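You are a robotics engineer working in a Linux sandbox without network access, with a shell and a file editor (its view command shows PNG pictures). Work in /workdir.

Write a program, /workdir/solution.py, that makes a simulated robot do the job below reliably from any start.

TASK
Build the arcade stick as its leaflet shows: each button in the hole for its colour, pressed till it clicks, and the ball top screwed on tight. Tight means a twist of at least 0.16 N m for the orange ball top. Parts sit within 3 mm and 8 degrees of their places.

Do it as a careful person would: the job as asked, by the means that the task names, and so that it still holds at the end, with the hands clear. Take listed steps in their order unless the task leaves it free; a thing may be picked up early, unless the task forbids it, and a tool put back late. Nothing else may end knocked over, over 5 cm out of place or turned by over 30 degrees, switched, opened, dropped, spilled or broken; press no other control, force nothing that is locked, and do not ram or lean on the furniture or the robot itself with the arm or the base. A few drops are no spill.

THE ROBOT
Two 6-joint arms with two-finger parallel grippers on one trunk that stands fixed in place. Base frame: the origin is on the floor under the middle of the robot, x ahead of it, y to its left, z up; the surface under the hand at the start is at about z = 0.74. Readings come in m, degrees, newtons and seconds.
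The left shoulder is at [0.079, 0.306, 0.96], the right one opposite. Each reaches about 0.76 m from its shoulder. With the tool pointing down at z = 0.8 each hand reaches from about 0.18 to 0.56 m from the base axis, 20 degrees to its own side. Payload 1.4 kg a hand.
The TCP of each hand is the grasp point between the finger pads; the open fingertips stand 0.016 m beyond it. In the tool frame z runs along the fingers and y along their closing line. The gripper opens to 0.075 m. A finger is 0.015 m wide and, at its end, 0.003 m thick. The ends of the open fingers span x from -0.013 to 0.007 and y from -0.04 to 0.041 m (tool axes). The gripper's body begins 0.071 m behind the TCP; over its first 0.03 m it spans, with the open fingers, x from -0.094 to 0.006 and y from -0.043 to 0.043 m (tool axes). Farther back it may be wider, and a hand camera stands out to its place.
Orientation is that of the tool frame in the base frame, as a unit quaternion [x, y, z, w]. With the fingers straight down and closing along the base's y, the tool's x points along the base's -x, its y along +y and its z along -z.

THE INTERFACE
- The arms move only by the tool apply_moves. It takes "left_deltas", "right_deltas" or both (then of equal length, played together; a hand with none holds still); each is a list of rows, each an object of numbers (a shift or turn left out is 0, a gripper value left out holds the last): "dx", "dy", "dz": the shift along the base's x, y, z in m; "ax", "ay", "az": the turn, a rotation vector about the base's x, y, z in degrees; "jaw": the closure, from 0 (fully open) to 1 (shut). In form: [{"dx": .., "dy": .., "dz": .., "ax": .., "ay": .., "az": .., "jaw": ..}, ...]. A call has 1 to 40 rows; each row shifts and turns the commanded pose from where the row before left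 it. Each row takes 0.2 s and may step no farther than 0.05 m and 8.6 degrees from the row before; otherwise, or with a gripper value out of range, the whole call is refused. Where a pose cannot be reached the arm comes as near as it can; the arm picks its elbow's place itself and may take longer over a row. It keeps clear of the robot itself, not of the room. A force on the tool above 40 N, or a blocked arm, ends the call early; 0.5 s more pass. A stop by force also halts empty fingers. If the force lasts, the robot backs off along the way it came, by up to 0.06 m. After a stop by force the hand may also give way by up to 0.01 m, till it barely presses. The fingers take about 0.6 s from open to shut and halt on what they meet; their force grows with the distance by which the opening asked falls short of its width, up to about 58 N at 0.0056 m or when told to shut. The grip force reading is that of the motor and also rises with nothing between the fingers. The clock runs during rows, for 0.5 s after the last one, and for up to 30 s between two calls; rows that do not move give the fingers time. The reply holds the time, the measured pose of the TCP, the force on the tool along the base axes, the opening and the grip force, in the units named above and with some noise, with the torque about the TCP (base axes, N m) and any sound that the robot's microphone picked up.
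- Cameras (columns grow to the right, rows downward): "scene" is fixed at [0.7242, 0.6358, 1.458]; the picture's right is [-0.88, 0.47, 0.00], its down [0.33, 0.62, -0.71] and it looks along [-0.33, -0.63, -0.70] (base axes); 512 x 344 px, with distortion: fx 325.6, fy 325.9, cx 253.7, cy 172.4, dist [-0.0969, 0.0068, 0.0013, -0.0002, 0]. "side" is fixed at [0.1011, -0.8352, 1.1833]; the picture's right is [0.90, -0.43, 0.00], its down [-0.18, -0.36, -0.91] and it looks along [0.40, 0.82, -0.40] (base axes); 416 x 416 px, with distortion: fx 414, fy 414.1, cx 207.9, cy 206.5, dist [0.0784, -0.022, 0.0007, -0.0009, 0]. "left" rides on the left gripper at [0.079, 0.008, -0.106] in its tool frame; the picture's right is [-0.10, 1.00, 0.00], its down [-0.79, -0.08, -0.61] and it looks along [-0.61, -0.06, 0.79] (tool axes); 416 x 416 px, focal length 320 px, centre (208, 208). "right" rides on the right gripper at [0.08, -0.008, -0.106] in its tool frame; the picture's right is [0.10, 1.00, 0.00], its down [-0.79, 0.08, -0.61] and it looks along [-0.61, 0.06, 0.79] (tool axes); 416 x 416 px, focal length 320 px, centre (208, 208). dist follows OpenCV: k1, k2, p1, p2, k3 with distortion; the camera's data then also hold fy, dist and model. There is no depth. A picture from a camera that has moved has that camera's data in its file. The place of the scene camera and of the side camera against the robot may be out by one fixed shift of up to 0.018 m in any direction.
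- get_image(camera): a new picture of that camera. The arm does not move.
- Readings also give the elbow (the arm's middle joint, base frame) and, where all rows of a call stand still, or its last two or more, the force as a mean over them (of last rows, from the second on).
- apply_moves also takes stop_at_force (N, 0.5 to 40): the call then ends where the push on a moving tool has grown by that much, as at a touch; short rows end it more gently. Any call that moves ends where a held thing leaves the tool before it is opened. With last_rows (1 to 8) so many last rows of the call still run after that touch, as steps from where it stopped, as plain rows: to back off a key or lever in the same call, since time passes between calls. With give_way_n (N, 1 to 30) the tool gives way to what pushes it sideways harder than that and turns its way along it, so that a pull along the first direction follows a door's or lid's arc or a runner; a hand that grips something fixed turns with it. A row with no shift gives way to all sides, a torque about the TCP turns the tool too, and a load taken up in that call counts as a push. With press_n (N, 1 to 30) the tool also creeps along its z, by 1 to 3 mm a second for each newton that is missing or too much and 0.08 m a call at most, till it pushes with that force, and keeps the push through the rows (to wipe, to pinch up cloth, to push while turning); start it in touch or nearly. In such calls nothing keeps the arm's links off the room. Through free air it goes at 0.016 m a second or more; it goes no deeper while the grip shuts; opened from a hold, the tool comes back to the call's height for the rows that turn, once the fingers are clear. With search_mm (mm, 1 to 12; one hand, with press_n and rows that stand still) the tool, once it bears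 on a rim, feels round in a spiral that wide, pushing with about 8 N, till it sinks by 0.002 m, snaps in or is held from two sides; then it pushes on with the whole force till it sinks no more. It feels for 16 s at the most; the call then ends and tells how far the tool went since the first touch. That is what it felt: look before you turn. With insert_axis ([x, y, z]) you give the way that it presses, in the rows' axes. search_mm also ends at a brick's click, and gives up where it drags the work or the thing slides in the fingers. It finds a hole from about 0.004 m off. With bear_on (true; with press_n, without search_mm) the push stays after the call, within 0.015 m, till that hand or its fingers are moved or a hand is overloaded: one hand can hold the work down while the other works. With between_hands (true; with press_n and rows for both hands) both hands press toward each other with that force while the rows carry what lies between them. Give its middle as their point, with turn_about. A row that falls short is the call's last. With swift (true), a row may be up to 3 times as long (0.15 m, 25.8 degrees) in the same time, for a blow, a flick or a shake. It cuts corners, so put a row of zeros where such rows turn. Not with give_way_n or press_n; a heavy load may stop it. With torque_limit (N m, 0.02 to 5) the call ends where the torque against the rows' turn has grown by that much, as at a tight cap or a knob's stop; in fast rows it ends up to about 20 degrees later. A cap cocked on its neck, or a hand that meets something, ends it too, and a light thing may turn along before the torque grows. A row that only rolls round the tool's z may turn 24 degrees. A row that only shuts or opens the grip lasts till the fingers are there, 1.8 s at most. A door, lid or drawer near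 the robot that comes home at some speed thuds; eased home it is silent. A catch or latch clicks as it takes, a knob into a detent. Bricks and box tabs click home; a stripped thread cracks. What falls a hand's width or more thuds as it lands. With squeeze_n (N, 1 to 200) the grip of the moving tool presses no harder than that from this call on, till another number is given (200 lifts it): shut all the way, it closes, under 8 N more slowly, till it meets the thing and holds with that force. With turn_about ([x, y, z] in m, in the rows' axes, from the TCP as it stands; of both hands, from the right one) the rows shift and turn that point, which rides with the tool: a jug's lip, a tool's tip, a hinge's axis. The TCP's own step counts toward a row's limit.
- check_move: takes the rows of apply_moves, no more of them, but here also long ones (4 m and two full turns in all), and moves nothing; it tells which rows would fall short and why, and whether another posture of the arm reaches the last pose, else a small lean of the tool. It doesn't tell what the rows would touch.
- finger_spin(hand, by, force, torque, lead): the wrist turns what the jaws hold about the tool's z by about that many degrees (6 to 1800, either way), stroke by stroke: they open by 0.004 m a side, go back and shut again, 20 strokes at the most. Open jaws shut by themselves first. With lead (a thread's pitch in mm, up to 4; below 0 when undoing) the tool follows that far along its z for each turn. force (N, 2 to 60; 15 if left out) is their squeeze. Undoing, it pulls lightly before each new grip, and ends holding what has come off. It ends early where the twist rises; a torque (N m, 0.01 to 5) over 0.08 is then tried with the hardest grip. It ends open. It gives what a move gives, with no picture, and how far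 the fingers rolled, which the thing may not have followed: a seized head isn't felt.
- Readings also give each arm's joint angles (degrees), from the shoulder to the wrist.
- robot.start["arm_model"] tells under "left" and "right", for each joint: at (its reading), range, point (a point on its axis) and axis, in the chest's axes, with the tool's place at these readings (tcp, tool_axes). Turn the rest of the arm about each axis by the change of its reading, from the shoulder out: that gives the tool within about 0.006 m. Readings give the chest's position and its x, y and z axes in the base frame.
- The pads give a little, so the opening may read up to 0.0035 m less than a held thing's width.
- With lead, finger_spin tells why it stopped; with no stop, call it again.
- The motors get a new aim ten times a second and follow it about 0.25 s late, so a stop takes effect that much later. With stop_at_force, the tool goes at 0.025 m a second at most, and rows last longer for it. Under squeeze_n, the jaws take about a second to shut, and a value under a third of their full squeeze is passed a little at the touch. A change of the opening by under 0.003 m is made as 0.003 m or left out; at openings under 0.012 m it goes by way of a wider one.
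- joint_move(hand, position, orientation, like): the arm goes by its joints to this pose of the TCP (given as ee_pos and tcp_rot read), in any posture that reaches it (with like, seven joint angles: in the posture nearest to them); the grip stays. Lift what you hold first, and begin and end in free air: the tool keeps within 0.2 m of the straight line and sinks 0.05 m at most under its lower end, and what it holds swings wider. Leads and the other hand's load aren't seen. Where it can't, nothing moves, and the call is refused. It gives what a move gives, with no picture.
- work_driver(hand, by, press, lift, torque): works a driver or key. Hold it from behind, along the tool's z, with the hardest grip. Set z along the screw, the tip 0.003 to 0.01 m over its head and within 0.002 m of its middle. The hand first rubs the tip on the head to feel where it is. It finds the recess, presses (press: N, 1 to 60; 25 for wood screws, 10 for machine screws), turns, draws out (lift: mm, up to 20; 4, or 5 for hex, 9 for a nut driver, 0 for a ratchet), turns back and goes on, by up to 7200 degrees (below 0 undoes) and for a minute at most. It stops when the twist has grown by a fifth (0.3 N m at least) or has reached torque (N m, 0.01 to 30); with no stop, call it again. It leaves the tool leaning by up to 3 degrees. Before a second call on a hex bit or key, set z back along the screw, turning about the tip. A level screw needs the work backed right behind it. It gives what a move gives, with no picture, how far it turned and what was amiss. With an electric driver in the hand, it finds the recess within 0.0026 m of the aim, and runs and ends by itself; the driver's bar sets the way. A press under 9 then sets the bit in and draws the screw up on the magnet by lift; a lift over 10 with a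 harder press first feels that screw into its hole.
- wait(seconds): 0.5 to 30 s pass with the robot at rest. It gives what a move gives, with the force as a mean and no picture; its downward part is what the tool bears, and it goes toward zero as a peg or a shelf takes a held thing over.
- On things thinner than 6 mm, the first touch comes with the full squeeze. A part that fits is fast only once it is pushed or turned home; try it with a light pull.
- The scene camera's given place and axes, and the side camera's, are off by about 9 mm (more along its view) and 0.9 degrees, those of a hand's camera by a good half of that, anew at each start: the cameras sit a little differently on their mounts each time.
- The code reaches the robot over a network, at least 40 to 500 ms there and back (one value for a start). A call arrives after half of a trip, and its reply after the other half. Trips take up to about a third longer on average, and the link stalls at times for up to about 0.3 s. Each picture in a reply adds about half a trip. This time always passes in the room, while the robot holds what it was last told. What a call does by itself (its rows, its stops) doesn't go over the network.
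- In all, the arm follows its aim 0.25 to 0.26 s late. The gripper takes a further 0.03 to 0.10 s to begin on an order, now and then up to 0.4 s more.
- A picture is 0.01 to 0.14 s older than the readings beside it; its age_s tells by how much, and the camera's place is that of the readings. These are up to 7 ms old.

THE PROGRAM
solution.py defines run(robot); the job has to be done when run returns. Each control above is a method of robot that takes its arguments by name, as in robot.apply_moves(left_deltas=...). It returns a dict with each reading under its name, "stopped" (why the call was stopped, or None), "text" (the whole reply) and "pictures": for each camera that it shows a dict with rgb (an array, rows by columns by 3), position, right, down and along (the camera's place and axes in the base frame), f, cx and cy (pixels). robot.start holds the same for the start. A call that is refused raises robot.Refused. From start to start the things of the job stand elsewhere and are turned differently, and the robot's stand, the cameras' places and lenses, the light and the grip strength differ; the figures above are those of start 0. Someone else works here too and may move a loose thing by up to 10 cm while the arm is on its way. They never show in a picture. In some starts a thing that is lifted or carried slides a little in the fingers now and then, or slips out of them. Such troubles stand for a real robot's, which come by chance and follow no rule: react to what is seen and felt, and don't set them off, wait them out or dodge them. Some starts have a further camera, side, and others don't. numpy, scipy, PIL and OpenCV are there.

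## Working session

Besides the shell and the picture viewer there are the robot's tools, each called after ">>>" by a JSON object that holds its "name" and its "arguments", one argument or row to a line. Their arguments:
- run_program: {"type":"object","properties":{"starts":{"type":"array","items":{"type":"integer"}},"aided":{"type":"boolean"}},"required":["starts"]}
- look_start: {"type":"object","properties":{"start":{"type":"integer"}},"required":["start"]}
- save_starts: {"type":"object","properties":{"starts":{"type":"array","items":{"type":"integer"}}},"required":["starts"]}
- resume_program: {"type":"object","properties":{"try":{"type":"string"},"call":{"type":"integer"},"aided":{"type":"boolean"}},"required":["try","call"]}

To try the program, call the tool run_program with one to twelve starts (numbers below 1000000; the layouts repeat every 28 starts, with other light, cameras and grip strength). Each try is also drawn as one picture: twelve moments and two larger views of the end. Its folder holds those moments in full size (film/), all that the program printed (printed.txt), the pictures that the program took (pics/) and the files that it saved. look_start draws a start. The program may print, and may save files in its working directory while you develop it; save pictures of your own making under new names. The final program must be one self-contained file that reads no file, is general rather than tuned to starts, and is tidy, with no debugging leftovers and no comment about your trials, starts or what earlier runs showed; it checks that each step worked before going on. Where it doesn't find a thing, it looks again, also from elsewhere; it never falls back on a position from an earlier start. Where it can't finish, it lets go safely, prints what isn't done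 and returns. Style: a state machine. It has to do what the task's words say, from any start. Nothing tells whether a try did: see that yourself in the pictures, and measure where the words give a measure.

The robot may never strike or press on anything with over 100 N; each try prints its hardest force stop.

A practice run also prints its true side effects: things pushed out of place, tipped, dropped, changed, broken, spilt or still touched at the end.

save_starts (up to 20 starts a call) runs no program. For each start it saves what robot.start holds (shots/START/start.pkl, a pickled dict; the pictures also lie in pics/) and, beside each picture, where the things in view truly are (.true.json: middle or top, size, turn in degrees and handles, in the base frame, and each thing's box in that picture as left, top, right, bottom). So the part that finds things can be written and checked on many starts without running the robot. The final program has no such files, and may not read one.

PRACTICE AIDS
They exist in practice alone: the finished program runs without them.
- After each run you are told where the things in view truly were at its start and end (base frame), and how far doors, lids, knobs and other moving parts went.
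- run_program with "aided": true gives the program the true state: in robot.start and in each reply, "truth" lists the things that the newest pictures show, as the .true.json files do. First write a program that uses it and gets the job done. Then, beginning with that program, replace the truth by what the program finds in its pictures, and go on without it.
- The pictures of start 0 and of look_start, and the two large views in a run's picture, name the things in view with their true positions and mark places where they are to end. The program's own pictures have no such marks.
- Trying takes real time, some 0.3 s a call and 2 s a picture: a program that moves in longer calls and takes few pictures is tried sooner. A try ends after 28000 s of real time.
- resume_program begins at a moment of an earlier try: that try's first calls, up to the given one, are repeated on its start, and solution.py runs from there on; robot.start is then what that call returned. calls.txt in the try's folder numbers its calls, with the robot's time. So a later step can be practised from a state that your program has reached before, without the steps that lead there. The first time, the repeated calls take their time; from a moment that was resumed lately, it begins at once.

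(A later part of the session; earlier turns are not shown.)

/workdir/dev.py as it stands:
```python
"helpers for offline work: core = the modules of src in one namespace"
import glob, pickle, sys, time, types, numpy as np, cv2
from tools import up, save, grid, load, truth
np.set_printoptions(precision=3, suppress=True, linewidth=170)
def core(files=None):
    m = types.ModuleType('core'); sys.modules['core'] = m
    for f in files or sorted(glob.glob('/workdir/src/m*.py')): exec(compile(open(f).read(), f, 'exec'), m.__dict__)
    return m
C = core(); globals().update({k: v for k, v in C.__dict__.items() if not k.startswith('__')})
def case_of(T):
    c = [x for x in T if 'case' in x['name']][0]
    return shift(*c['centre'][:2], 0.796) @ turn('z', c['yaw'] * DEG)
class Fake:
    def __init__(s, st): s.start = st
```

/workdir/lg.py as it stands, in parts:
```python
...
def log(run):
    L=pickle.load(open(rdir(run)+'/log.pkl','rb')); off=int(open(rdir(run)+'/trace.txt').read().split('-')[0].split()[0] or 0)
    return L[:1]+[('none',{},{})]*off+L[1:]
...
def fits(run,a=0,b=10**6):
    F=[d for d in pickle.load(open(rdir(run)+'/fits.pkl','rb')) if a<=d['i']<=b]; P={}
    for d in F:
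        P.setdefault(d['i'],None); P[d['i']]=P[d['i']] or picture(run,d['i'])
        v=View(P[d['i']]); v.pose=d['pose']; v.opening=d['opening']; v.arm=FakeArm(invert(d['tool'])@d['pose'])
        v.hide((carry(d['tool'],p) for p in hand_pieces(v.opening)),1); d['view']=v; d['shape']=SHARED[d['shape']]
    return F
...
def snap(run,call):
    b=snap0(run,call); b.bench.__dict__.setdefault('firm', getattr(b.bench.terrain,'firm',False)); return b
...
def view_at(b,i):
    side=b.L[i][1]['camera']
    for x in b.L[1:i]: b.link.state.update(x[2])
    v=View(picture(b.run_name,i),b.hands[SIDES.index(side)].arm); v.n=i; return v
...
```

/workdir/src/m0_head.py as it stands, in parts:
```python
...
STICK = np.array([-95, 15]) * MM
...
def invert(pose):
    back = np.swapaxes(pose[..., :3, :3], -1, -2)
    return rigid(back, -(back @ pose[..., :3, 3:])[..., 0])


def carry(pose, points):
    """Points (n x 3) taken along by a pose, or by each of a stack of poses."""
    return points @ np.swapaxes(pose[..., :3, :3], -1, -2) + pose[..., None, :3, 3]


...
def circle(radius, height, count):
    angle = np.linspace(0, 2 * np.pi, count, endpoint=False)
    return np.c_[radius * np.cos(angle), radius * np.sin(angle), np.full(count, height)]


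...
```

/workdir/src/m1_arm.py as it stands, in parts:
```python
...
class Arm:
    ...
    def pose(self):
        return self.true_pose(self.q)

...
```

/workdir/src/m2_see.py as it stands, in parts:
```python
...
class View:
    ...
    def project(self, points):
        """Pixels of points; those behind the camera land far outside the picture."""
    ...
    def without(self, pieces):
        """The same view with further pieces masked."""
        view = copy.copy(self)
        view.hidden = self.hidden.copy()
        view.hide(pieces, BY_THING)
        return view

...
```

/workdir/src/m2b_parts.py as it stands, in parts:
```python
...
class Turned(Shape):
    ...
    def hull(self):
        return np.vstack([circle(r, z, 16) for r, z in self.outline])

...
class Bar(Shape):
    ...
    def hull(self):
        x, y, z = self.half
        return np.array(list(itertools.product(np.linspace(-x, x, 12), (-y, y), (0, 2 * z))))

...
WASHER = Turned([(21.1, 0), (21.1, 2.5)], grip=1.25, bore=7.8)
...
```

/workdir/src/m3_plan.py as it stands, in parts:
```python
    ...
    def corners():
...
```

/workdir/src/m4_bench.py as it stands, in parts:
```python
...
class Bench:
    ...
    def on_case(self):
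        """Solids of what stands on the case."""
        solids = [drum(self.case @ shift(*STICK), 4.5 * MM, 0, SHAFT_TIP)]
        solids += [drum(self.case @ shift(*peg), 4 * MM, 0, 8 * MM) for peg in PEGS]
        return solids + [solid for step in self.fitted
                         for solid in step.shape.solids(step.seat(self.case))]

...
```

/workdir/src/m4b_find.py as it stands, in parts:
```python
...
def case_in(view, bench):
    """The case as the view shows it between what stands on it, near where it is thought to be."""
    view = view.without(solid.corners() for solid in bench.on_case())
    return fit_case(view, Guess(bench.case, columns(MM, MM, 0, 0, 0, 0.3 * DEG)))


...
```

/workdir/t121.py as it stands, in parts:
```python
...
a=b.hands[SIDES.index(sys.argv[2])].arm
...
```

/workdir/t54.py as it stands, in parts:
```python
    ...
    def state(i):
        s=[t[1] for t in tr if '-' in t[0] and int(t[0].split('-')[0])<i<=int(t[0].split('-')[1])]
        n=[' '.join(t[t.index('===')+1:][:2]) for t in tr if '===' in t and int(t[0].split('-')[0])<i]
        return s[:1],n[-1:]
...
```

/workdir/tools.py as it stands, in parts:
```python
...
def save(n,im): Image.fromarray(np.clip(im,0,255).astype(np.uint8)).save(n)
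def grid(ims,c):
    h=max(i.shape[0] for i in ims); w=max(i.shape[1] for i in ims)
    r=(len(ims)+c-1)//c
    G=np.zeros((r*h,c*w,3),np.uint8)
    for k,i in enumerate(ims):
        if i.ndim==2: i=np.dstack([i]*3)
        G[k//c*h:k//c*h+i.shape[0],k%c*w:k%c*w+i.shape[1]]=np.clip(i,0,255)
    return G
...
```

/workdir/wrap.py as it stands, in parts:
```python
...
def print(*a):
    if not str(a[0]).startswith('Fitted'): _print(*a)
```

```bash
cd /workdir && cat > t153.py <<'E'
from lg import *
L=log('075_start313')
b=snap('075_start313',421)
arm=b.hands[0].arm
for i in list(range(418,476))+list(range(499,509)):
    n,k,r=L[i]; b.link.state.update(r)
    t=r.get('truth')
    if not t: continue
    w=[x for x in t if 'washer' in x['name']]; c=[x for x in t if 'cover' in x['name']]
    if w: print(i,n[:5],'washer',w[0]['centre'],'tilt',w[0]['tilt'],w[0]['foot_top_z'],'cover',c[0]['centre'] if c else None, c[0]['foot_top_z'] if c else None,'tcp',np.round(arm.pose[:3,3]*1e3,1),'w %.1f'%(arm.opening*1e3))
print(b.bench.case@np.r_[STICK,0,1])
for d in fits('075_start313',421,507):
    if d['shape'] is WASHER and d['state']=='bring': print(d['i'],'score %.2f'%d['score'],np.round(d['seen'][:3,3]*1e3,1),'axis',np.round(d['seen'][:3,2],3), 'inside',np.round((invert(d['tool'])@d['seen'])[:3,3]*1e3,1),np.round((invert(d['tool'])@d['seen'])[:3,2],3))
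E
python3 t153.py
```

```text
418 get_i washer [0.567, 0.138, 0.755] tilt 0 [0.754, 0.756] cover [0.48, -0.035, 0.811] [0.796, 0.827] tcp [566.7 140.5 809.9] w 38.9
419 apply washer [0.567, 0.138, 0.755] tilt 0 [0.754, 0.756] cover [0.48, -0.035, 0.811] [0.796, 0.827] tcp [571.1 137.6 767.2] w 54.0
420 apply washer [0.569, 0.138, 0.755] tilt 0 [0.754, 0.757] cover [0.48, -0.035, 0.811] [0.796, 0.827] tcp [570.3 137.7 765.6] w 38.9
421 apply washer [0.565, 0.139, 0.799] tilt 1 [0.798, 0.801] cover [0.48, -0.035, 0.811] [0.796, 0.827] tcp [566.7 140.5 809.9] w 38.9
422 apply washer [0.457, 0.054, 0.862] tilt 9 [0.856, 0.868] cover [0.48, -0.035, 0.811] [0.796, 0.827] tcp [456.8  54.4 872. ] w 38.9
423 apply washer [0.476, -0.038, 0.854] tilt 1 [0.853, 0.856] cover [0.48, -0.035, 0.811] [0.796, 0.827] tcp [476.2 -37.2 863.7] w 38.9
424 apply washer [0.478, -0.036, 0.841] tilt 1 [0.839, 0.842] cover [0.48, -0.035, 0.811] [0.796, 0.827] tcp [478.5 -35.5 850.3] w 38.9
425 get_i washer [0.478, -0.036, 0.84] tilt 1 [0.839, 0.842] cover [0.48, -0.035, 0.811] [0.796, 0.827] tcp [478.5 -35.5 850.3] w 38.9
426 apply washer [0.485, -0.036, 0.829] tilt 1 [0.828, 0.831] cover [0.48, -0.035, 0.811] [0.796, 0.827] tcp [485.7 -35.2 838.8] w 38.9
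427 apply washer [0.483, -0.034, 0.828] tilt 0 [0.827, 0.83] cover [0.48, -0.035, 0.811] [0.796, 0.827] tcp [483.5 -33.9 838.1] w 38.9
428 apply washer [0.484, -0.034, 0.828] tilt 1 [0.827, 0.83] cover [0.48, -0.035, 0.811] [0.796, 0.827] tcp [483.7 -34.1 837.1] w 38.9
429 apply washer [0.482, -0.034, 0.828] tilt 0 [0.827, 0.829] cover [0.48, -0.035, 0.811] [0.796, 0.827] tcp [483.2 -33.7 837.5] w 38.1
430 apply washer [0.483, -0.034, 0.828] tilt 1 [0.827, 0.83] cover [0.48, -0.035, 0.811] [0.796, 0.827] tcp [484.1 -33.8 836.7] w 38.1
431 apply washer [0.484, -0.035, 0.849] tilt 0 [0.847, 0.85] cover [0.48, -0.035, 0.811] [0.796, 0.827] tcp [483.6 -34.9 858.6] w 38.1
432 apply washer [0.483, -0.034, 0.841] tilt 0 [0.84, 0.843] cover [0.48, -0.035, 0.811] [0.796, 0.827] tcp [485.1 -33.  851.6] w 38.1
433 get_i washer [0.483, -0.034, 0.841] tilt 0 [0.84, 0.843] cover [0.48, -0.035, 0.811] [0.796, 0.827] tcp [485.1 -33.  851.6] w 38.1
434 apply washer [0.485, -0.035, 0.829] tilt 1 [0.828, 0.831] cover [0.48, -0.035, 0.811] [0.796, 0.827] tcp [485.8 -34.9 838.5] w 38.1
435 apply washer [0.484, -0.035, 0.828] tilt 0 [0.827, 0.83] cover [0.48, -0.035, 0.811] [0.796, 0.827] tcp [484.4 -33.9 837.8] w 38.1
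436 apply washer [0.484, -0.035, 0.828] tilt 0 [0.827, 0.83] cover [0.48, -0.035, 0.811] [0.796, 0.827] tcp [484.9 -33.8 836.8] w 38.1
437 apply washer [0.483, -0.034, 0.828] tilt 0 [0.827, 0.83] cover [0.48, -0.035, 0.811] [0.796, 0.827] tcp [483.9 -33.5 837.2] w 38.1
438 apply washer [0.483, -0.034, 0.828] tilt 0 [0.827, 0.83] cover [0.48, -0.035, 0.811] [0.796, 0.827] tcp [484.2 -33.4 836.8] w 38.1
439 apply washer [0.483, -0.034, 0.847] tilt 0 [0.846, 0.848] cover [0.48, -0.035, 0.811] [0.796, 0.827] tcp [484.  -33.  857.8] w 38.1
440 apply washer [0.484, -0.035, 0.841] tilt 0 [0.84, 0.843] cover [0.48, -0.035, 0.811] [0.796, 0.827] tcp [485.5 -33.9 851.7] w 38.1
441 get_i washer [0.484, -0.035, 0.841] tilt 0 [0.84, 0.843] cover [0.48, -0.035, 0.811] [0.796, 0.827] tcp [485.5 -33.9 851.7] w 38.1
442 apply washer [0.485, -0.036, 0.829] tilt 1 [0.828, 0.831] cover [0.48, -0.035, 0.811] [0.796, 0.827] tcp [486.5 -34.7 838.9] w 38.1
443 apply washer [0.484, -0.034, 0.828] tilt 0 [0.827, 0.83] cover [0.48, -0.035, 0.811] [0.796, 0.827] tcp [483.8 -33.8 837. ] w 38.1
444 apply washer [0.484, -0.034, 0.828] tilt 0 [0.827, 0.83] cover [0.48, -0.035, 0.811] [0.796, 0.827] tcp [484.9 -33.3 836.7] w 38.1
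445 apply washer [0.484, -0.034, 0.828] tilt 0 [0.827, 0.83] cover [0.48, -0.035, 0.811] [0.796, 0.827] tcp [483.8 -33.9 836.9] w 38.1
446 apply washer [0.484, -0.034, 0.828] tilt 0 [0.827, 0.83] cover [0.48, -0.035, 0.811] [0.796, 0.827] tcp [484.7 -33.5 836.5] w 38.1
447 apply washer [0.484, -0.034, 0.848] tilt 0 [0.846, 0.849] cover [0.48, -0.035, 0.811] [0.796, 0.827] tcp [485.1 -33.2 858.1] w 38.1
448 apply washer [0.484, -0.034, 0.883] tilt 1 [0.882, 0.885] cover [0.48, -0.035, 0.811] [0.796, 0.827] tcp [484.6 -33.3 893.5] w 38.1
449 apply washer [0.478, -0.033, 0.872] tilt 2 [0.87, 0.874] cover [0.48, -0.035, 0.811] [0.796, 0.827] tcp [478.5 -33.2 881.8] w 37.8
450 apply washer [0.48, -0.034, 0.856] tilt 2 [0.854, 0.858] cover [0.48, -0.035, 0.811] [0.796, 0.827] tcp [480.8 -33.7 865.6] w 37.8
451 apply washer [0.481, -0.035, 0.838] tilt 1 [0.836, 0.84] cover [0.48, -0.035, 0.811] [0.796, 0.827] tcp [481.4 -35.5 847.6] w 37.8
452 get_i washer [0.481, -0.035, 0.838] tilt 1 [0.836, 0.84] cover [0.48, -0.035, 0.811] [0.796, 0.827] tcp [481.4 -35.5 847.6] w 37.8
453 apply washer [0.483, -0.037, 0.828] tilt 1 [0.827, 0.83] cover [0.48, -0.035, 0.811] [0.796, 0.827] tcp [482.8 -37.8 837.7] w 37.8
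454 apply washer [0.481, -0.037, 0.828] tilt 1 [0.827, 0.83] cover [0.48, -0.035, 0.812] [0.796, 0.827] tcp [481.  -36.9 837.7] w 37.8
455 apply washer [0.481, -0.038, 0.828] tilt 1 [0.827, 0.83] cover [0.48, -0.036, 0.811] [0.796, 0.827] tcp [481.6 -37.4 837.3] w 37.8
456 apply washer [0.48, -0.037, 0.828] tilt 1 [0.827, 0.83] cover [0.48, -0.035, 0.812] [0.796, 0.827] tcp [480.8 -36.2 837.3] w 37.8
457 apply washer [0.48, -0.038, 0.828] tilt 1 [0.826, 0.83] cover [0.48, -0.036, 0.811] [0.796, 0.827] tcp [480.5 -38.  837.2] w 37.8
458 apply washer [0.481, -0.038, 0.85] tilt 1 [0.848, 0.852] cover [0.48, -0.035, 0.811] [0.796, 0.827] tcp [481.5 -37.6 859.9] w 37.8
459 apply washer [0.48, -0.038, 0.841] tilt 1 [0.839, 0.843] cover [0.48, -0.035, 0.811] [0.796, 0.827] tcp [480.3 -38.5 850.9] w 37.8
460 get_i washer [0.48, -0.038, 0.841] tilt 1 [0.839, 0.843] cover [0.48, -0.035, 0.811] [0.796, 0.827] tcp [480.3 -38.5 850.9] w 37.8
461 apply washer [0.481, -0.037, 0.828] tilt 1 [0.827, 0.83] cover [0.48, -0.036, 0.811] [0.796, 0.827] tcp [481.9 -37.  837.5] w 37.8
462 apply washer [0.48, -0.036, 0.828] tilt 1 [0.827, 0.83] cover [0.48, -0.035, 0.812] [0.796, 0.827] tcp [480.6 -36.2 837.4] w 37.8
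463 apply washer [0.481, -0.037, 0.828] tilt 1 [0.826, 0.83] cover [0.48, -0.036, 0.811] [0.796, 0.827] tcp [481.3 -36.8 836.9] w 37.8
464 apply washer [0.48, -0.037, 0.828] tilt 1 [0.827, 0.83] cover [0.48, -0.035, 0.812] [0.796, 0.827] tcp [481.1 -35.3 836.5] w 37.8
465 apply washer [0.481, -0.037, 0.828] tilt 1 [0.827, 0.83] cover [0.48, -0.035, 0.811] [0.796, 0.827] tcp [480.7 -37.2 836.5] w 37.8
466 apply washer [0.481, -0.037, 0.85] tilt 1 [0.848, 0.851] cover [0.48, -0.035, 0.811] [0.796, 0.827] tcp [481.7 -37.1 859.5] w 37.8
467 apply washer [0.48, -0.036, 0.84] tilt 1 [0.838, 0.841] cover [0.48, -0.035, 0.811] [0.796, 0.827] tcp [480.8 -36.5 850. ] w 37.8
468 get_i washer [0.48, -0.036, 0.84] tilt 1 [0.838, 0.841] cover [0.48, -0.035, 0.811] [0.796, 0.827] tcp [480.8 -36.5 850. ] w 37.8
469 apply washer [0.483, -0.039, 0.829] tilt 2 [0.828, 0.831] cover [0.48, -0.035, 0.811] [0.796, 0.827] tcp [483.8 -38.2 838.8] w 37.8
470 apply washer [0.48, -0.037, 0.828] tilt 1 [0.827, 0.83] cover [0.48, -0.035, 0.812] [0.796, 0.827] tcp [481.  -36.3 837.4] w 37.8
471 apply washer [0.481, -0.038, 0.828] tilt 1 [0.827, 0.83] cover [0.48, -0.035, 0.811] [0.796, 0.827] tcp [480.7 -37.4 836.6] w 37.8
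472 apply washer [0.48, -0.036, 0.828] tilt 1 [0.827, 0.83] cover [0.48, -0.035, 0.812] [0.796, 0.827] tcp [480.1 -36.  837.2] w 37.8
473 apply washer [0.48, -0.037, 0.828] tilt 1 [0.827, 0.83] cover [0.48, -0.035, 0.811] [0.796, 0.827] tcp [480.7 -36.6 836.4] w 37.8
474 apply washer [0.48, -0.037, 0.851] tilt 1 [0.849, 0.852] cover [0.48, -0.035, 0.811] [0.796, 0.827] tcp [480.2 -37.1 860.3] w 37.8
475 apply washer [0.48, -0.037, 0.884] tilt 1 [0.882, 0.886] cover [0.48, -0.035, 0.811] [0.796, 0.827] tcp [480.3 -37.4 893.6] w 37.8
499 apply washer [0.57, 0.145, 0.8] tilt 0 [0.798, 0.801] cover [0.48, -0.035, 0.811] [0.796, 0.827] tcp [570.1 150.4 811.6] w 39.8
500 apply washer [0.482, -0.033, 0.851] tilt 0 [0.849, 0.852] cover [0.48, -0.035, 0.811] [0.796, 0.827] tcp [477.  -30.9 861.9] w 39.8
501 apply washer [0.481, -0.034, 0.843] tilt 0 [0.842, 0.844] cover [0.48, -0.035, 0.811] [0.796, 0.827] tcp [476.7 -31.6 854.5] w 39.8
502 get_i washer [0.481, -0.034, 0.843] tilt 0 [0.842, 0.844] cover [0.48, -0.035, 0.811] [0.796, 0.827] tcp [476.7 -31.6 854.5] w 39.8
503 apply washer [0.481, -0.035, 0.822] tilt 0 [0.821, 0.824] cover [0.48, -0.035, 0.811] [0.796, 0.827] tcp [476.1 -32.5 833.4] w 39.8
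504 apply washer [0.48, -0.034, 0.81] tilt 0 [0.809, 0.812] cover [0.48, -0.035, 0.811] [0.796, 0.827] tcp [476.9 -30.3 820.9] w 39.8
505 apply washer [0.48, -0.034, 0.81] tilt 0 [0.808, 0.811] cover [0.48, -0.035, 0.811] [0.796, 0.827] tcp [476.6 -30.4 820.9] w 39.8
506 apply washer [0.48, -0.035, 0.797] tilt 0 [0.796, 0.798] cover [0.48, -0.035, 0.811] [0.796, 0.827] tcp [476.2 -30.5 820.8] w 54.6
507 apply washer [0.48, -0.035, 0.797] tilt 0 [0.796, 0.798] cover [0.48, -0.035, 0.811] [0.796, 0.827] tcp [476.7 -30.4 867. ] w 54.6
508 get_i washer [0.48, -0.035, 0.797] tilt 0 [0.796, 0.798] cover [0.48, -0.035, 0.811] [0.796, 0.827] tcp [476.7 -30.4 867. ] w 54.6
[ 0.481 -0.035  0.796  1.   ]
425 score 0.82 [483.1 -35.  840.5] axis [0.013 0.002 1.   ] inside [-1.2 -0.1 10.1] [ 0.183  0.001 -0.983]
425 score 0.83 [483.  -35.  840.4] axis [0.016 0.003 1.   ] inside [-1.3 -0.1 10.3] [ 0.186  0.001 -0.982]
425 score 0.83 [483.  -35.  840.3] axis [0.019 0.004 1.   ] inside [-1.3 -0.1 10.3] [ 0.189  0.001 -0.982]
433 score 0.39 [490.1 -32.7 841.6] axis [-0.003  0.005  1.   ] inside [-0.7  0.3 10. ] [ 0.187 -0.001 -0.982]
433 score 0.83 [488.6 -33.  841.2] axis [-0.     0.004  1.   ] inside [-2.2 -0.  10.1] [ 0.189  0.002 -0.982]
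433 score 0.83 [488.5 -33.  841.1] axis [0.004 0.006 1.   ] inside [-2.3 -0.1 10.2] [ 0.194  0.002 -0.981]
441 score 0.83 [489.5 -33.6 840.9] axis [-0.001 -0.001  1.   ] inside [-2.2 -0.  10. ] [ 0.186  0.004 -0.982]
441 score 0.83 [489.5 -33.6 840.9] axis [-0.001 -0.001  1.   ] inside [-2.1 -0.  10. ] [ 0.186  0.004 -0.982]
441 score 0.83 [489.5 -33.6 840.9] axis [-0.002 -0.002  1.   ] inside [-2.1 -0.  10. ] [ 0.186  0.004 -0.982]
452 score 0.75 [482.6 -38.3 837.6] axis [ 0.002 -0.002  1.   ] inside [-1.5 -0.1 10.4] [ 0.187  0.007 -0.982]
452 score 0.75 [482.6 -38.3 837.6] axis [ 0.001 -0.001  1.   ] inside [-1.5 -0.1 10.4] [ 0.186  0.008 -0.982]
452 score 0.75 [482.6 -38.3 837.6] axis [ 0.001 -0.001  1.   ] inside [-1.5 -0.1 10.4] [ 0.186  0.008 -0.982]
460 score 0.79 [482.2 -40.2 840.5] axis [0.003 0.007 1.   ] inside [-1.5 -0.1 10.2] [ 0.182  0.006 -0.983]
460 score 0.79 [482.2 -40.2 840.6] axis [0.002 0.01  1.   ] inside [-1.4 -0.1 10.2] [ 0.18   0.007 -0.983]
460 score 0.79 [482.2 -40.3 840.6] axis [0.002 0.011 1.   ] inside [-1.4 -0.1 10.1] [ 0.179  0.007 -0.984]
468 score 0.76 [482.1 -39.3 839.4] axis [-0.    -0.002  1.   ] inside [-1.5 -0.1 10.3] [ 0.184  0.006 -0.983]
468 score 0.76 [482.1 -39.3 839.4] axis [-0.001  0.     1.   ] inside [-1.5 -0.1 10.3] [ 0.182  0.007 -0.983]
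468 score 0.76 [482.1 -39.3 839.4] axis [-0.001  0.001  1.   ] inside [-1.4 -0.1 10.3] [ 0.181  0.007 -0.983]
502 score 0.64 [481.9 -34.  841.6] axis [-0.005 -0.004  1.   ] inside [-1.5 -0.1 13. ] [-0.343 -0.007 -0.939]
502 score 0.64 [481.9 -34.  841.6] axis [-0.007 -0.005  1.   ] inside [-1.5 -0.1 13. ] [-0.343 -0.009 -0.939]
502 score 0.64 [481.9 -34.  841.6] axis [-0.007 -0.005  1.   ] inside [-1.5 -0.1 13. ] [-0.343 -0.009 -0.939]
```

```bash
cd /workdir && cat src/m2_see.py
```

```text
# ---------------------------------------------------------------------------------------------
# Pictures, and fitting models to them

BY_HAND, BY_THING = 1, 2       # marks for what is hidden in a picture


def camera_pose(picture):
    axes = np.transpose([picture['right'], picture['down'], picture['along']])
    return rigid(Rotation.from_matrix(axes).as_matrix(), picture['position'])


class View:
    """A picture with the pose of its camera; from a hand camera, also with the arm's state."""

    def __init__(self, picture, arm=None):
        self.raw, self.gains = np.asarray(picture['rgb']), np.ones(3)
        self.size = np.array(self.raw.shape[1::-1])
        self.focal = np.array([picture['f'], picture.get('fy', picture['f'])])
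        self.centre = np.array([picture['cx'], picture['cy']]) - 0.5
        self.distortion = np.array(picture.get('dist', np.zeros(5)), float)
        self.pose, self.arm = camera_pose(picture), arm
        self.hidden, self.field = np.zeros(self.raw.shape[:2], np.uint8), None
        if arm:
            reading = shift(*-arm.picture_offset) @ self.pose @ invert(arm.picture_mount)
            self.q, self.opening = arm.chain.inverse(reading), arm.opening
            self.relocate()

    def relocate(self):
        """Takes the camera's pose and colour balance from its arm, and masks the hand."""
        self.pose, self.gains = self.arm.camera(self.q), self.arm.gains
        self.hidden[:] = 0
        self.hide((carry(self.tool, piece) for piece in hand_pieces(self.opening)), BY_HAND)

    @property
    def rgb(self):
        return cv2.transform(np.float32(self.raw), np.diag(self.gains))

    @property
    def grey(self):
        return cv2.transform(np.float32(self.raw), np.full((1, 3), 1 / 3))

    @property
    def tool(self):
        return self.pose @ invert(self.arm.mount())

    @property
    def eye(self):
        return self.pose[:3, 3]

    def project(self, points):
        """Pixels of points; those behind the camera land far outside the picture."""
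        local = (points - self.eye) @ self.pose[:3, :3]
        flat = local[..., :2] / np.maximum(local[..., 2:], 0.2 * length(local)[..., None])
        if self.distortion.any():
            k1, k2, p1, p2, k3 = self.distortion
            x, y = flat[..., 0], flat[..., 1]
            r = np.minimum(x * x + y * y, 1.5)
            gain = 1 + r * (k1 + r * (k2 + r * k3))
            flat = np.stack([x * gain + 2 * p1 * x * y + p2 * (r + 2 * x * x),
                             y * gain + 2 * p2 * x * y + p1 * (r + 2 * y * y)], -1)
        return flat * self.focal + self.centre

    def rays(self, pixels):
        matrix = np.array([[self.focal[0], 0, self.centre[0]], [0, self.focal[1], self.centre[1]],
                           [0, 0, 1]])
        flat = cv2.undistortPoints(np.reshape(pixels, (-1, 1, 2)).astype(float), matrix,
                                   self.distortion)[:, 0]
        return unit(np.c_[flat, np.ones(len(flat))] @ self.pose[:3, :3].T)

    def on_level(self, pixels, height):
        rays = self.rays(pixels)
        return self.eye + rays * (height - self.eye[2]) / np.minimum(rays[:, 2:], -1e-3)

    def hide(self, pieces, mark):
        """Masks the outlines of convex pieces."""
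        for piece in pieces:
            hull = cv2.convexHull(np.rint(self.project(piece) * 8).astype(np.int32))
            cv2.fillConvexPoly(self.hidden, hull, mark, shift=3)

    def without(self, pieces):
        """The same view with further pieces masked."""
        view = copy.copy(self)
        view.hidden = self.hidden.copy()
        view.hide(pieces, BY_THING)
        return view

    def frames(self, pixels, margin):
        return ((pixels >= margin) & (pixels <= self.size - 1 - margin)).all(-1)

    def shows(self, pixels, margin, mark=BY_HAND):
        """Whether pixels lie in the picture and clear of what is masked, from that mark on."""
        mask = cv2.dilate(self.hidden, np.ones((2 * margin + 1, 2 * margin + 1), np.uint8))
        u, v = np.moveaxis(np.rint(np.clip(pixels, 0, self.size - 1)).astype(int), -1, 0)
        return self.frames(pixels, margin) & (mask[v, u] < mark)


def sample(image, pixels, smooth=cv2.INTER_CUBIC):
    """The image at an array (n x m x 2) of pixels."""
    return cv2.remap(image, pixels.astype(np.float32), None, smooth,
                     borderMode=cv2.BORDER_REPLICATE)


def profiles(image, pixels, normals, offsets):
    """The image across edges, at offsets along their normals, averaged a little along the edges."""
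    across = pixels[:, None] + offsets[..., None] * normals[:, None]
    along = (normals[:, ::-1] * [1, -1])[:, None]
    return sum(sample(image, across + k * along) for k in (-1, 0, 1)) / 3


def peaks(score, offsets):
    """For each row of scores, the index of its peak and the offset there, between the steps."""
    index = np.clip(score.argmax(1), 1, len(offsets) - 2)
    before, at, after = (score[np.arange(len(index)), index + k] for k in (-1, 0, 1))
    fraction = np.clip(0.5 * (before - after) / np.minimum(before - 2 * at + after, -1e-9), -1, 1)
    return index, offsets[index] + fraction * (offsets[1] - offsets[0])


def best_of(results, count):
    """Of pairs of a score and a pose, the poses with the highest scores."""
    return [pose for _, pose in sorted(results, key=lambda result: -result[0])[:count]]


def normals_of(view, points, tangents):
    """Pixels of points on lines, and the lines' normals in the picture."""
    pixels = view.project(points)
    along = unit(view.project(points + 1e-4 * tangents) - pixels)
    return pixels, along[:, ::-1] * [1, -1]


@dataclass
class Edges:
    """Model points, the pixels where their edges were found, and how many were looked for."""
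    points: np.ndarray
    pixels: np.ndarray
    normals: np.ndarray
    sought: int


@dataclass
class Fit(Guess):
    seen: np.ndarray       # the pose as it looks, with the picture's bias
    matched: int
    sought: int
    surprise: float        # how many standard deviations the pose lies from the guess
    score: float = 0.0

    @property
    def share(self):
        return self.matched / max(self.sought, 1)

    @property
    def merit(self):
        return self.score - 0.004 * self.surprise ** 2


def fit_model(views, guess, find_edges, reaches, start=None, bias=np.zeros((6, 0))):
    """Fits a model's pose to pictures.

    find_edges(view, pose, reach) looks for the model's edges within so many pixels; it begins
    at start, if that is given. The columns of bias are steps by which the model may seem off.
    """
    pose, doubt = guess.pose if start is None else start, np.c_[guess.doubt, bias]
    count, scales = doubt.shape[1], np.r_[[1 / MM] * 3, [0.5 / DEG] * 3]
    x = np.linalg.lstsq(np.vstack([doubt * scales[:, None], 0.1 * np.eye(count)]),
                        np.r_[step_between(guess.pose, pose) * scales, np.zeros(count)], None)[0]
    for reach in reaches:
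        found = [(view, find_edges(view, pose, reach)) for view in views]
        for scale in (reach / 2, reach / 4, max(reach / 8, 0.35)):
            trials = displaced(guess.pose, (x + 1e-3 * np.eye(count + 1, count, -1)) @ doubt.T)
            misses = np.concatenate([((view.project(carry(trials, edges.points)) - edges.pixels)
                                      * edges.normals).sum(-1) for view, edges in found], 1)
            miss, slope = misses[0], (misses[1:] - misses[0]) / 1e-3
            weighted = slope / (1 + (miss / scale) ** 2) / max(scale, 0.6) ** 2
            information = weighted @ slope.T + np.eye(count)
            x = x - np.linalg.solve(information, weighted @ miss + x)
        pose = displaced(guess.pose, doubt @ x)
    own = guess.doubt.shape[1]
    return Fit(displaced(guess.pose, guess.doubt @ x[:own]),
               guess.doubt @ np.linalg.cholesky(np.linalg.inv(information)[:own, :own]), pose,
               int((abs(miss) < 0.8).sum()), sum(edges.sought for _, edges in found), length(x))


# -- the fingers

def finger_points(points, opening):
    """Points of a finger (mm; y from its pad outward) for both fingers, in the tool's frame."""
    points = np.array(points, float) * MM + [0, opening / 2, 0]
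    return [points, points * [1, -1, 1]]


def hand_pieces(opening):
    """Convex pieces that cover the hand as its camera sees it."""
    tip = [(6, 0, 15.5), (-6, 0, 15.5), (6, 3, 15), (-6, 3, 15), (-10.6, 0, 10), (6, 8.6, -16),
           (6, 0, -16), (-30.3, 0, -20)]
    root = [(6, 8.6, -16), (6, 0, -16), (-30.3, 0, -20), (6, 14.5, -28), (6, 24, -50),
            (6, 32, -72), (6, -2, -72), (-65, 0, -72)]
    body = box_corners((-94, -60, -100), (6, 60, -62)) * MM
    return finger_points(tip, opening) + finger_points(root, opening) + [body]


FINGER_EDGES = [((-30.3, 0, -20), (-10.6, 0, 10), 14), ((-3, 0, 15), (4, 0, 15), 3),
                ((6, 3.8, 8), (6, 8.6, -16), 14), ((5.85, 14.5, -28), (6.3, 23.2, -50), 8)]


def find_finger_edges(view, pose, reach):
    """The outline of the dark fingers against what is brighter."""
    local = np.vstack([np.linspace(a, b, n) for a, b, n in FINGER_EDGES])
    tangents = np.vstack([np.tile(unit(np.subtract(b, a)), (n, 1)) for a, b, n in FINGER_EDGES])
    points = np.vstack(finger_points(local, view.opening))
    tangents = np.vstack([tangents, tangents * [-1, 1, -1]])
    pixels, normals = normals_of(view, carry(pose, points), tangents @ pose[:3, :3].T)
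    offsets = np.arange(-reach - 1, reach + 1.01, 0.25)
    values = profiles(view.grey, pixels, normals, offsets)
    rise = values[:, 8:] - values[:, :-8]
    _, offset = peaks(rise, offsets[4:-4])
    good = rise.max(1) > 8
    return Edges(points[good], (pixels + offset[:, None] * normals)[good], normals[good], len(good))


# -- the case

def case_lines():
    """Points along the light lines printed on the case, with their tangents and widths."""
    rows = []
    for (x, y), radius in RINGS:
        angle = np.linspace(0, 2 * np.pi, int(radius / (0.6 * MM)), endpoint=False)
        c, s, zero = np.cos(angle), np.sin(angle), 0 * angle
        rows.append(np.c_[x + radius * c, y + radius * s, zero, -s, c, zero, zero + 1.2 * MM])
    for first, last, y, width in STRIPES:
        rows.append([(x, y, 0, 1, 0, 0, width)
                     for x in np.arange(first + 5 * MM, last - 4 * MM, 9 * MM)])
    rows = np.vstack(rows)
    return rows[:, :3], rows[:, 3:6], rows[:, 6]


CASE_LINES = case_lines()
WIDE_DOUBT = columns(*[15 * MM] * 3, *[4 * DEG] * 3)


def find_case_lines(view, pose, reach):
    points, tangents, widths = CASE_LINES
    places, tangents = carry(pose, points), tangents @ pose[:3, :3].T
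    pixels, normals = normals_of(view, places, tangents)
    sideways = view.project(places + np.cross(tangents, pose[:3, 2]) * widths[:, None] / 2) - pixels
    half = np.maximum(abs((sideways * normals).sum(1)), 1.0)
    seen = view.shows(pixels, margin=4)
    if not seen.any():
        return Edges(points[seen], pixels[seen], normals[seen], 0)
    points, pixels, normals, half = points[seen], pixels[seen], normals[seen], half[seen, None]
    offsets, grey = np.arange(-reach - 0.5, reach + 0.51, 0.5), view.grey
    a, b, c, d = (profiles(grey, pixels, normals, offsets + k)
                  for k in (-half - 0.8, -half + 0.8, half - 0.8, half + 0.8))
    contrast = np.minimum(b - a, c - d) / (np.maximum(a, d) + 8)
    clearness = np.minimum(contrast, 0.6) + 0.05 * contrast
    best, _ = peaks(clearness - 0.1 * abs(offsets) / reach, offsets)
    near = abs(offsets - offsets[best, None]) <= 1.5
    index, offset = peaks((b - a + c - d) * near, offsets)
    good = contrast[np.arange(len(index)), index] > 0.1
    return Edges(points[good], (pixels + offset[:, None] * normals)[good], normals[good], len(good))


def ridge_image(view):
    """High where the picture has thin, light lines."""
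    light = cv2.GaussianBlur(np.log(view.grey + 8), (0, 0), 0.7)
    ridges = np.minimum(light - cv2.morphologyEx(light, cv2.MORPH_OPEN, np.ones((7, 7))), 0.5)
    return ridges * (view.hidden == 0)


def lock_on_case(view, guess):
    """Tries poses of the case within the doubt; returns those whose rings best meet light lines."""
    ridges = ridge_image(view)
    ridges = cv2.GaussianBlur(ridges, (0, 0), 2) - cv2.GaussianBlur(ridges, (0, 0), 8)
    slide, pad = 20, 64
    ridges = np.pad(cv2.resize(ridges, None, fx=0.5, fy=0.5, interpolation=cv2.INTER_AREA), pad)
    windows = np.lib.stride_tricks.sliding_window_view(ridges, (2 * slide + 1,) * 2)
    points = CASE_LINES[0][CASE_LINES[2] < 2 * MM][::2]
    draws = np.random.default_rng(0).normal(size=(120, guess.doubt.shape[1])) * 1.3
    results = []
    for pose in displaced(guess.pose, np.vstack([0 * draws[0], draws]) @ guess.doubt.T):
        pixels = view.project(carry(pose, points))
        corner = np.rint(pixels / 2 - 0.25).astype(int) + pad - slide
        keep = ((corner >= 0) & (corner < windows.shape[1::-1])).all(1)
        if keep.sum() < 20:
            continue
        score = windows[corner[keep, 1], corner[keep, 0]].sum(0)
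        v, u = np.unravel_index(score.argmax(), score.shape)
        middle = pixels[keep].mean(0)
        old, new = view.rays([middle, middle + 2 * np.array([u - slide, v - slide])])
        swing = transfer(view.eye, pose[:3, 3])[:, 3:] @ np.cross(old, new)
        results.append((score.max(), displaced(pose, swing)))
    return best_of(results, 3)


@dataclass
class Sighting:
    """The camera's pose against the case, with its covariance, at some joint readings."""
    q: np.ndarray
    camera: np.ndarray
    noise: np.ndarray


def fit_case(view, case):
    """The case as a hand's view shows it, where it is expected within the guess; or None."""
    origin = case.pose[:3, 3]
    guess = case.widened(transfer(view.eye, origin) @ view.arm.doubt(view.q))
    middle = view.on_level(view.centre, origin[2])[0]
    blur = np.linalg.norm((transfer(origin, middle) @ guess.doubt)[:3])
    if blur < 3 * MM:
        fits = [fit_model([view], guess, find_case_lines, (6, 4, 3, 2, 2))]
    else:
        fits = [fit_model([view], Guess(start, WIDE_DOUBT), find_case_lines, (6, 5, 4, 3, 2, 2))
                for start in lock_on_case(view, guess)]
    return max(fits, key=lambda fit: fit.matched, default=None)


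def sight_case(view, case):
    """Measures the camera against the case, which is expected within the guess; or None."""
    fit = fit_case(view, case)
    if fit is not None:
        fit = fit_model([view], Guess(fit.pose, WIDE_DOUBT), find_case_lines, (2, 2, 2))
    if fit is None or fit.matched < 70 or fit.share < 0.65:
        return None
    doubt = np.c_[transfer(fit.pose[:3, 3], view.eye) @ fit.doubt, view.arm.play(view.q)]
    return Sighting(view.q, invert(fit.pose) @ view.pose, doubt @ doubt.T)


def fit_fingers(arm, views):
    """Measures the camera's pose on the tool from the outline of the fingers."""
    for view in views:
        view.pose = arm.given_mount
    doubt = transfer(arm.given_mount[:3, 3], np.zeros(3)) * ERROR_SPREAD[MOUNT] * 2
    reaches = 20, 14, 8, 5, 3, 2, 2
    fits = [fit_model(views, Guess(shift(*start), doubt), find_finger_edges, reaches)
            for start in np.vstack([np.zeros(3), np.eye(3), -np.eye(3)]) * 5 * MM]
    fit = max(fits, key=lambda fit: fit.matched)
    for view in views:
        view.relocate()
    if fit.share < 0.3:
        return None
    mount = invert(fit.pose) @ arm.given_mount
    doubt = np.c_[fit.doubt * np.sqrt(len(views)), columns(*[0.1 * MM] * 3, 0, 0, 0)]
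    doubt = transfer(np.zeros(3), mount[:3, 3]) @ doubt
    return mount, np.linalg.inv(np.linalg.cholesky(doubt @ doubt.T))
```

```bash
cd /workdir && cat > t154.py <<'E'
from lg import *
run='075_start313'
b=snap(run,421); ims=[]
F=fits(run,421,507)
for i in (425,433,441,452,460,468):
    v=view_at(b,i); held=max((d for d in F if d['i']==i and d['shape'] is WASHER),key=lambda d:d['score'])
    w=v.without([carry(held['seen'],WASHER.hull())])
    c=case_in(w,b.bench)
    print(i,'matched',c.matched,'sought',c.sought,'share %.2f'%c.share,'stick',np.round((c.pose@np.r_[STICK,0.031,1])[:3]*1e3,1),'seen',np.round((c.seen@np.r_[STICK,0.031,1])[:3]*1e3,1),'washer',np.round(held['seen'][:3,3]*1e3,1))
    im=(255*(up(v.rgb,2)/255.).clip(0,1)**0.7).astype(np.uint8)
    hid=cv2.resize(w.without(s.corners() for s in b.bench.on_case()).hidden,None,fx=2,fy=2,interpolation=0)>0
    im[hid]=im[hid]//2+np.array([0,0,60],np.uint8)
    for P,col in ((c.seen,(255,0,255)),(b.bench.case,(0,255,0))):
        for u in v.project(carry(P,RING_POINTS)) if 'RING_POINTS' in globals() else []:
            if abs(u).max()<2000: cv2.circle(im,tuple(np.rint((u+.5)*2*8).astype(int)),10,col,-1,shift=3)
    ims.append(im)
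save('v/a.png',grid(ims[:2]+ims[3:5],2))
E
grep -n "RING" src/m2_see.py | head; python3 t154.py
```

```text
227:    for (x, y), radius in RINGS:
425 matched 47 sought 51 share 0.92 stick [485.1 -33.8 828.1] seen [485.1 -33.8 828.1] washer [483.  -35.  840.3]
433 matched 44 sought 49 share 0.90 stick [485.2 -33.5 827.9] seen [485.2 -33.5 827.9] washer [488.6 -33.  841.2]
441 matched 42 sought 47 share 0.89 stick [485.2 -33.5 827.7] seen [485.2 -33.5 827.7] washer [489.5 -33.6 840.9]
452 matched 47 sought 48 share 0.98 stick [481.3 -38.  828.2] seen [481.3 -38.  828.2] washer [482.6 -38.3 837.6]
460 matched 45 sought 46 share 0.98 stick [481.7 -37.4 828.1] seen [481.7 -37.4 828.1] washer [482.2 -40.2 840.5]
468 matched 46 sought 47 share 0.98 stick [481.7 -37.8 828.2] seen [481.7 -37.8 828.2] washer [482.1 -39.3 839.4]
```

```bash
cd /workdir && sed -n 1,150p src/m1_arm.py
```

```text
# ---------------------------------------------------------------------------------------------
# The arms: kinematics, calibration and motion

LEAST_BEND = 14 * DEG      # with a straighter elbow, the arm does not come to rest


class Chain:
    """The nominal kinematics of an arm. Points in the arm's plane are complex: reach + i height."""

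    def __init__(self, start, side):
        model = start['arm_model'][side]
        joints = [0, 1, 3, 4, 5, 6]
        chest = rigid(np.transpose(start['chest axes']), start['chest position'])
        points = carry(chest, np.array(model['point'])[joints])
        sense = np.array([-np.sign(model['axis'][0][2]), 1, 1, 1, 1, 1])
        at = np.array(model['at'])[joints] * sense * DEG
        axis = chest[:3, :3] @ model['axis'][5]
        wrist = points[4] + axis * ((points[5] - points[4]) @ axis)
        self.limits = np.sort(np.array(model['range'])[joints].T * sense * DEG, axis=0)
        self.base = points[0] * [1, 1, 0]
        flat = carry(turn('z', at[0]), np.vstack([points[1:4], wrist]) - self.base) @ [1, 0, 1j]
        self.shoulder = flat[0]
        self.links = np.diff(flat) * np.exp(1j * np.cumsum(at[1:4]))
        self.straight = np.angle(self.links[1] / self.links[0])    # the elbow's angle at full reach
        self.span = abs(self.links[:2]).sum()
        self.first_pose = chest @ rigid(np.transpose(model['tool_axes']), model['tcp'])
        self.hand = -carry(invert(self.first_pose), wrist[None])[0]

    def flat_joints(self, q):
        """The elbow, the forearm's end and the wrist's middle in the arm's plane."""
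        return self.shoulder + np.cumsum(self.links * np.exp(-1j * np.cumsum(q[..., 1:4], -1)), -1)

    def joint_places(self, q):
        flat, heading = self.flat_joints(q), -q[..., :1]
        return self.base + np.stack([flat.real * np.cos(heading), flat.real * np.sin(heading),
                                     flat.imag], -1)

    def forward(self, q):
        return (rigid(np.eye(3), self.joint_places(q)[..., 2, :]) @ turn('z', -q[..., 0])
                @ turn('y', q[..., 1:4].sum(-1) - np.pi) @ turn('x', q[..., 4] - np.pi / 2)
                @ turn('z', q[..., 5]) @ FINGERS_DOWN @ shift(*self.hand))

    def inverse(self, pose, least_bend=0.0):
        """The joint angles for a pose; out of reach, those with the elbow at its least bend."""
        wrist = pose[..., :3, 3] - pose[..., :3, :3] @ self.hand - self.base
        q1 = -np.arctan2(wrist[..., 1], wrist[..., 0])
        m = turn('z', q1) @ pose @ FINGERS_DOWN
        total = np.arctan2(m[..., 0, 2], m[..., 2, 2]) + np.pi
        q5 = np.pi / 2 - np.arcsin(np.clip(m[..., 1, 2], -1, 1))
        q6 = np.arctan2(m[..., 1, 0], m[..., 1, 1])
        upper, fore, last = self.links
        span = length(wrist[..., :2]) + 1j * wrist[..., 2] - last * np.exp(-1j * total)
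        span = span - self.shoulder
        bend = (abs(span) ** 2 - abs(upper) ** 2 - abs(fore) ** 2) / (2 * abs(upper * fore))
        q3 = self.straight + np.arccos(np.clip(bend, -1, np.cos(least_bend)))
        q2 = np.angle((upper + fore * np.exp(-1j * q3)) / span)
        return np.stack([q1, q2, q3, total - q2 - q3, q5, q6], -1)

    def fold(self, q):
        """The share of its full span that the arm loses by the bend of its elbow."""
        return 1 - np.cos((q[..., 2] - self.straight) / 2)

    def refolded(self, q, fold):
        """The joint angles with another fold, which moves the hand along the line of the arm."""
        upper, fore = abs(self.links[:2]) / self.span
        change = self.straight + 2 * np.arccos(1 - fold) - q[..., 2]
        return q + change[..., None] * [0, -fore, 1, -upper, 0, 0]

    def slack(self, q):
        """How far the joints are from their limits, and the elbow from being nearly straight."""
        to_limits = np.minimum(q - self.limits[0], self.limits[1] - q).min(-1)
        return np.minimum(to_limits, (q[..., 2] - self.straight - LEAST_BEND) / 2)

    def gravity(self, q):
        """Rough torques (N m) of the arm's weight on its joints 2 to 5."""
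        elbow, forearm, wrist = np.moveaxis(self.flat_joints(q).real, -1, 0)
        lean, roll = q[..., 1:4].sum(-1), q[..., 4]
        hand = wrist + 0.069 * np.sin(lean) * np.sin(roll)
        joints = [self.shoulder.real, elbow, forearm]
        masses = [(1.0, (joints[0] + elbow) / 2), (0.9, (elbow + forearm) / 2),
                  (0.4, (forearm + wrist) / 2), (1.05, hand)]
        torques = [sum(m * (r - joints[k]) for m, r in masses[k:]) for k in range(3)]
        return 9.81 * np.stack(torques + [-1.05 * 0.069 * np.cos(lean) * np.cos(roll)], -1)


# What lies between an arm's readings and its true pose: a step of its base, offsets of its six
# joints, the give of joints 2 to 5 per N m, and a step of its camera on the tool.
BASE, OFFSETS, GIVE, MOUNT = slice(0, 6), slice(6, 12), slice(12, 16), slice(16, 22)
ERROR_MEAN = np.r_[0, 0, 0, 0, -0.9 * DEG, 0, np.zeros(6),
                   np.array([0.05, 0.02, 0.33, 0.65]) * DEG, np.zeros(6)]
ERROR_SPREAD = np.r_[[4 * MM] * 3, np.array([0.25, 0.4, 0.4]) * DEG,
                     np.array([0.4, 0.5, 0.4, 3.3, 1.8, 3.0, 0.02, 0.04, 0.12, 0.15]) * DEG,
                     [5 * MM] * 3, [0.5 * DEG] * 3]
UNMODELLED = np.r_[[0.4 * MM] * 3, [0.07 * DEG] * 3]
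BACKLASH = 0.1 * DEG
CAMERA_PLACES = {'left': (0.0795, 0.0078, -0.1063), 'right': (0.0795, -0.0078, -0.1063)}
PICTURE_SAG = 0.7 * MM
STIFFNESS = np.array([80, 80, 80, 10, 10, 10])   # of the joints' servos, N m per radian


class Arm:
    """One arm. Poses are true ones unless they are called readings."""

    def __init__(self, link, side):
        self.link, self.side = link, side
        self.chain = Chain(link.state, side)
        camera = camera_pose(link.state['pictures'][side])
        on_tool = invert(self.chain.first_pose) @ camera
        self.given_mount = rigid(on_tool[:3, :3], CAMERA_PLACES[side])
        # The pictures give the camera's place with a small, fixed offset against the readings.
        # What is left of a larger one lies along the camera's view, and turns with the tool.
        offset = (camera - self.chain.first_pose @ self.given_mount)[:3, 3]
        ahead = (offset[2] + PICTURE_SAG) / camera[2, 2]
        ahead = ahead if ahead > 0.6 * MM else 0.0
        self.picture_mount = self.given_mount @ shift(0, 0, ahead)
        self.picture_offset = offset - ahead * camera[:3, 2]
        self.pivot = tool_pose(self.chain.base + [0.29, 0, 0.8], 0, 0)
        self.errors, self.error_spread = ERROR_MEAN.copy(), np.diag(ERROR_SPREAD)
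        self.sightings, self.finger_fit, self.calibrated = [], None, False
        self.gains = np.ones(3)        # for the camera's red, green and blue
        self.command, self.in_step = self.reading, False
        self.shunned = []      # poses of the tool at which something has gone wrong

    # -- the error model

    def bent(self, q, errors):
        give = errors[..., GIVE] * self.chain.gravity(q)
        return q + errors[..., OFFSETS] + np.pad(give, [(0, 0)] * (give.ndim - 1) + [(1, 1)])

    def base_pose(self, errors):
        """The arm's base, which is set so that the tool is about right at the pivot."""
        there = self.chain.forward(self.bent(self.chain.inverse(self.pivot), errors))
        return (displaced(rigid(np.eye(3), self.pivot[:3, 3]), errors[..., BASE])
                @ rigid(np.eye(3), -there[..., :3, 3]))

    def strain(self, q, base):
        """The shift of the base along the arm, as a share of its span. The elbow has to make up
        for it, so the hand stays short of its readings as the elbow gets straight."""
        end = self.chain.joint_places(q)[..., 1, :]
        moved = (base[..., :3, :3] @ end[..., None])[..., 0] + base[..., :3, 3]
        along = unit(end - self.chain.base - self.chain.shoulder.imag * UP)
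        return 0.9 * abs(((moved - end) * along).sum(-1)) / self.chain.span

    def true_pose(self, q, errors=None, strained=1.0):
        errors = self.errors if errors is None else errors
        base, q = self.base_pose(errors), self.bent(q, errors)
        fold = self.chain.fold(q)
        fold = fold + strained * self.strain(q, base) ** 2 / (4 * np.maximum(fold, 0.005))
```

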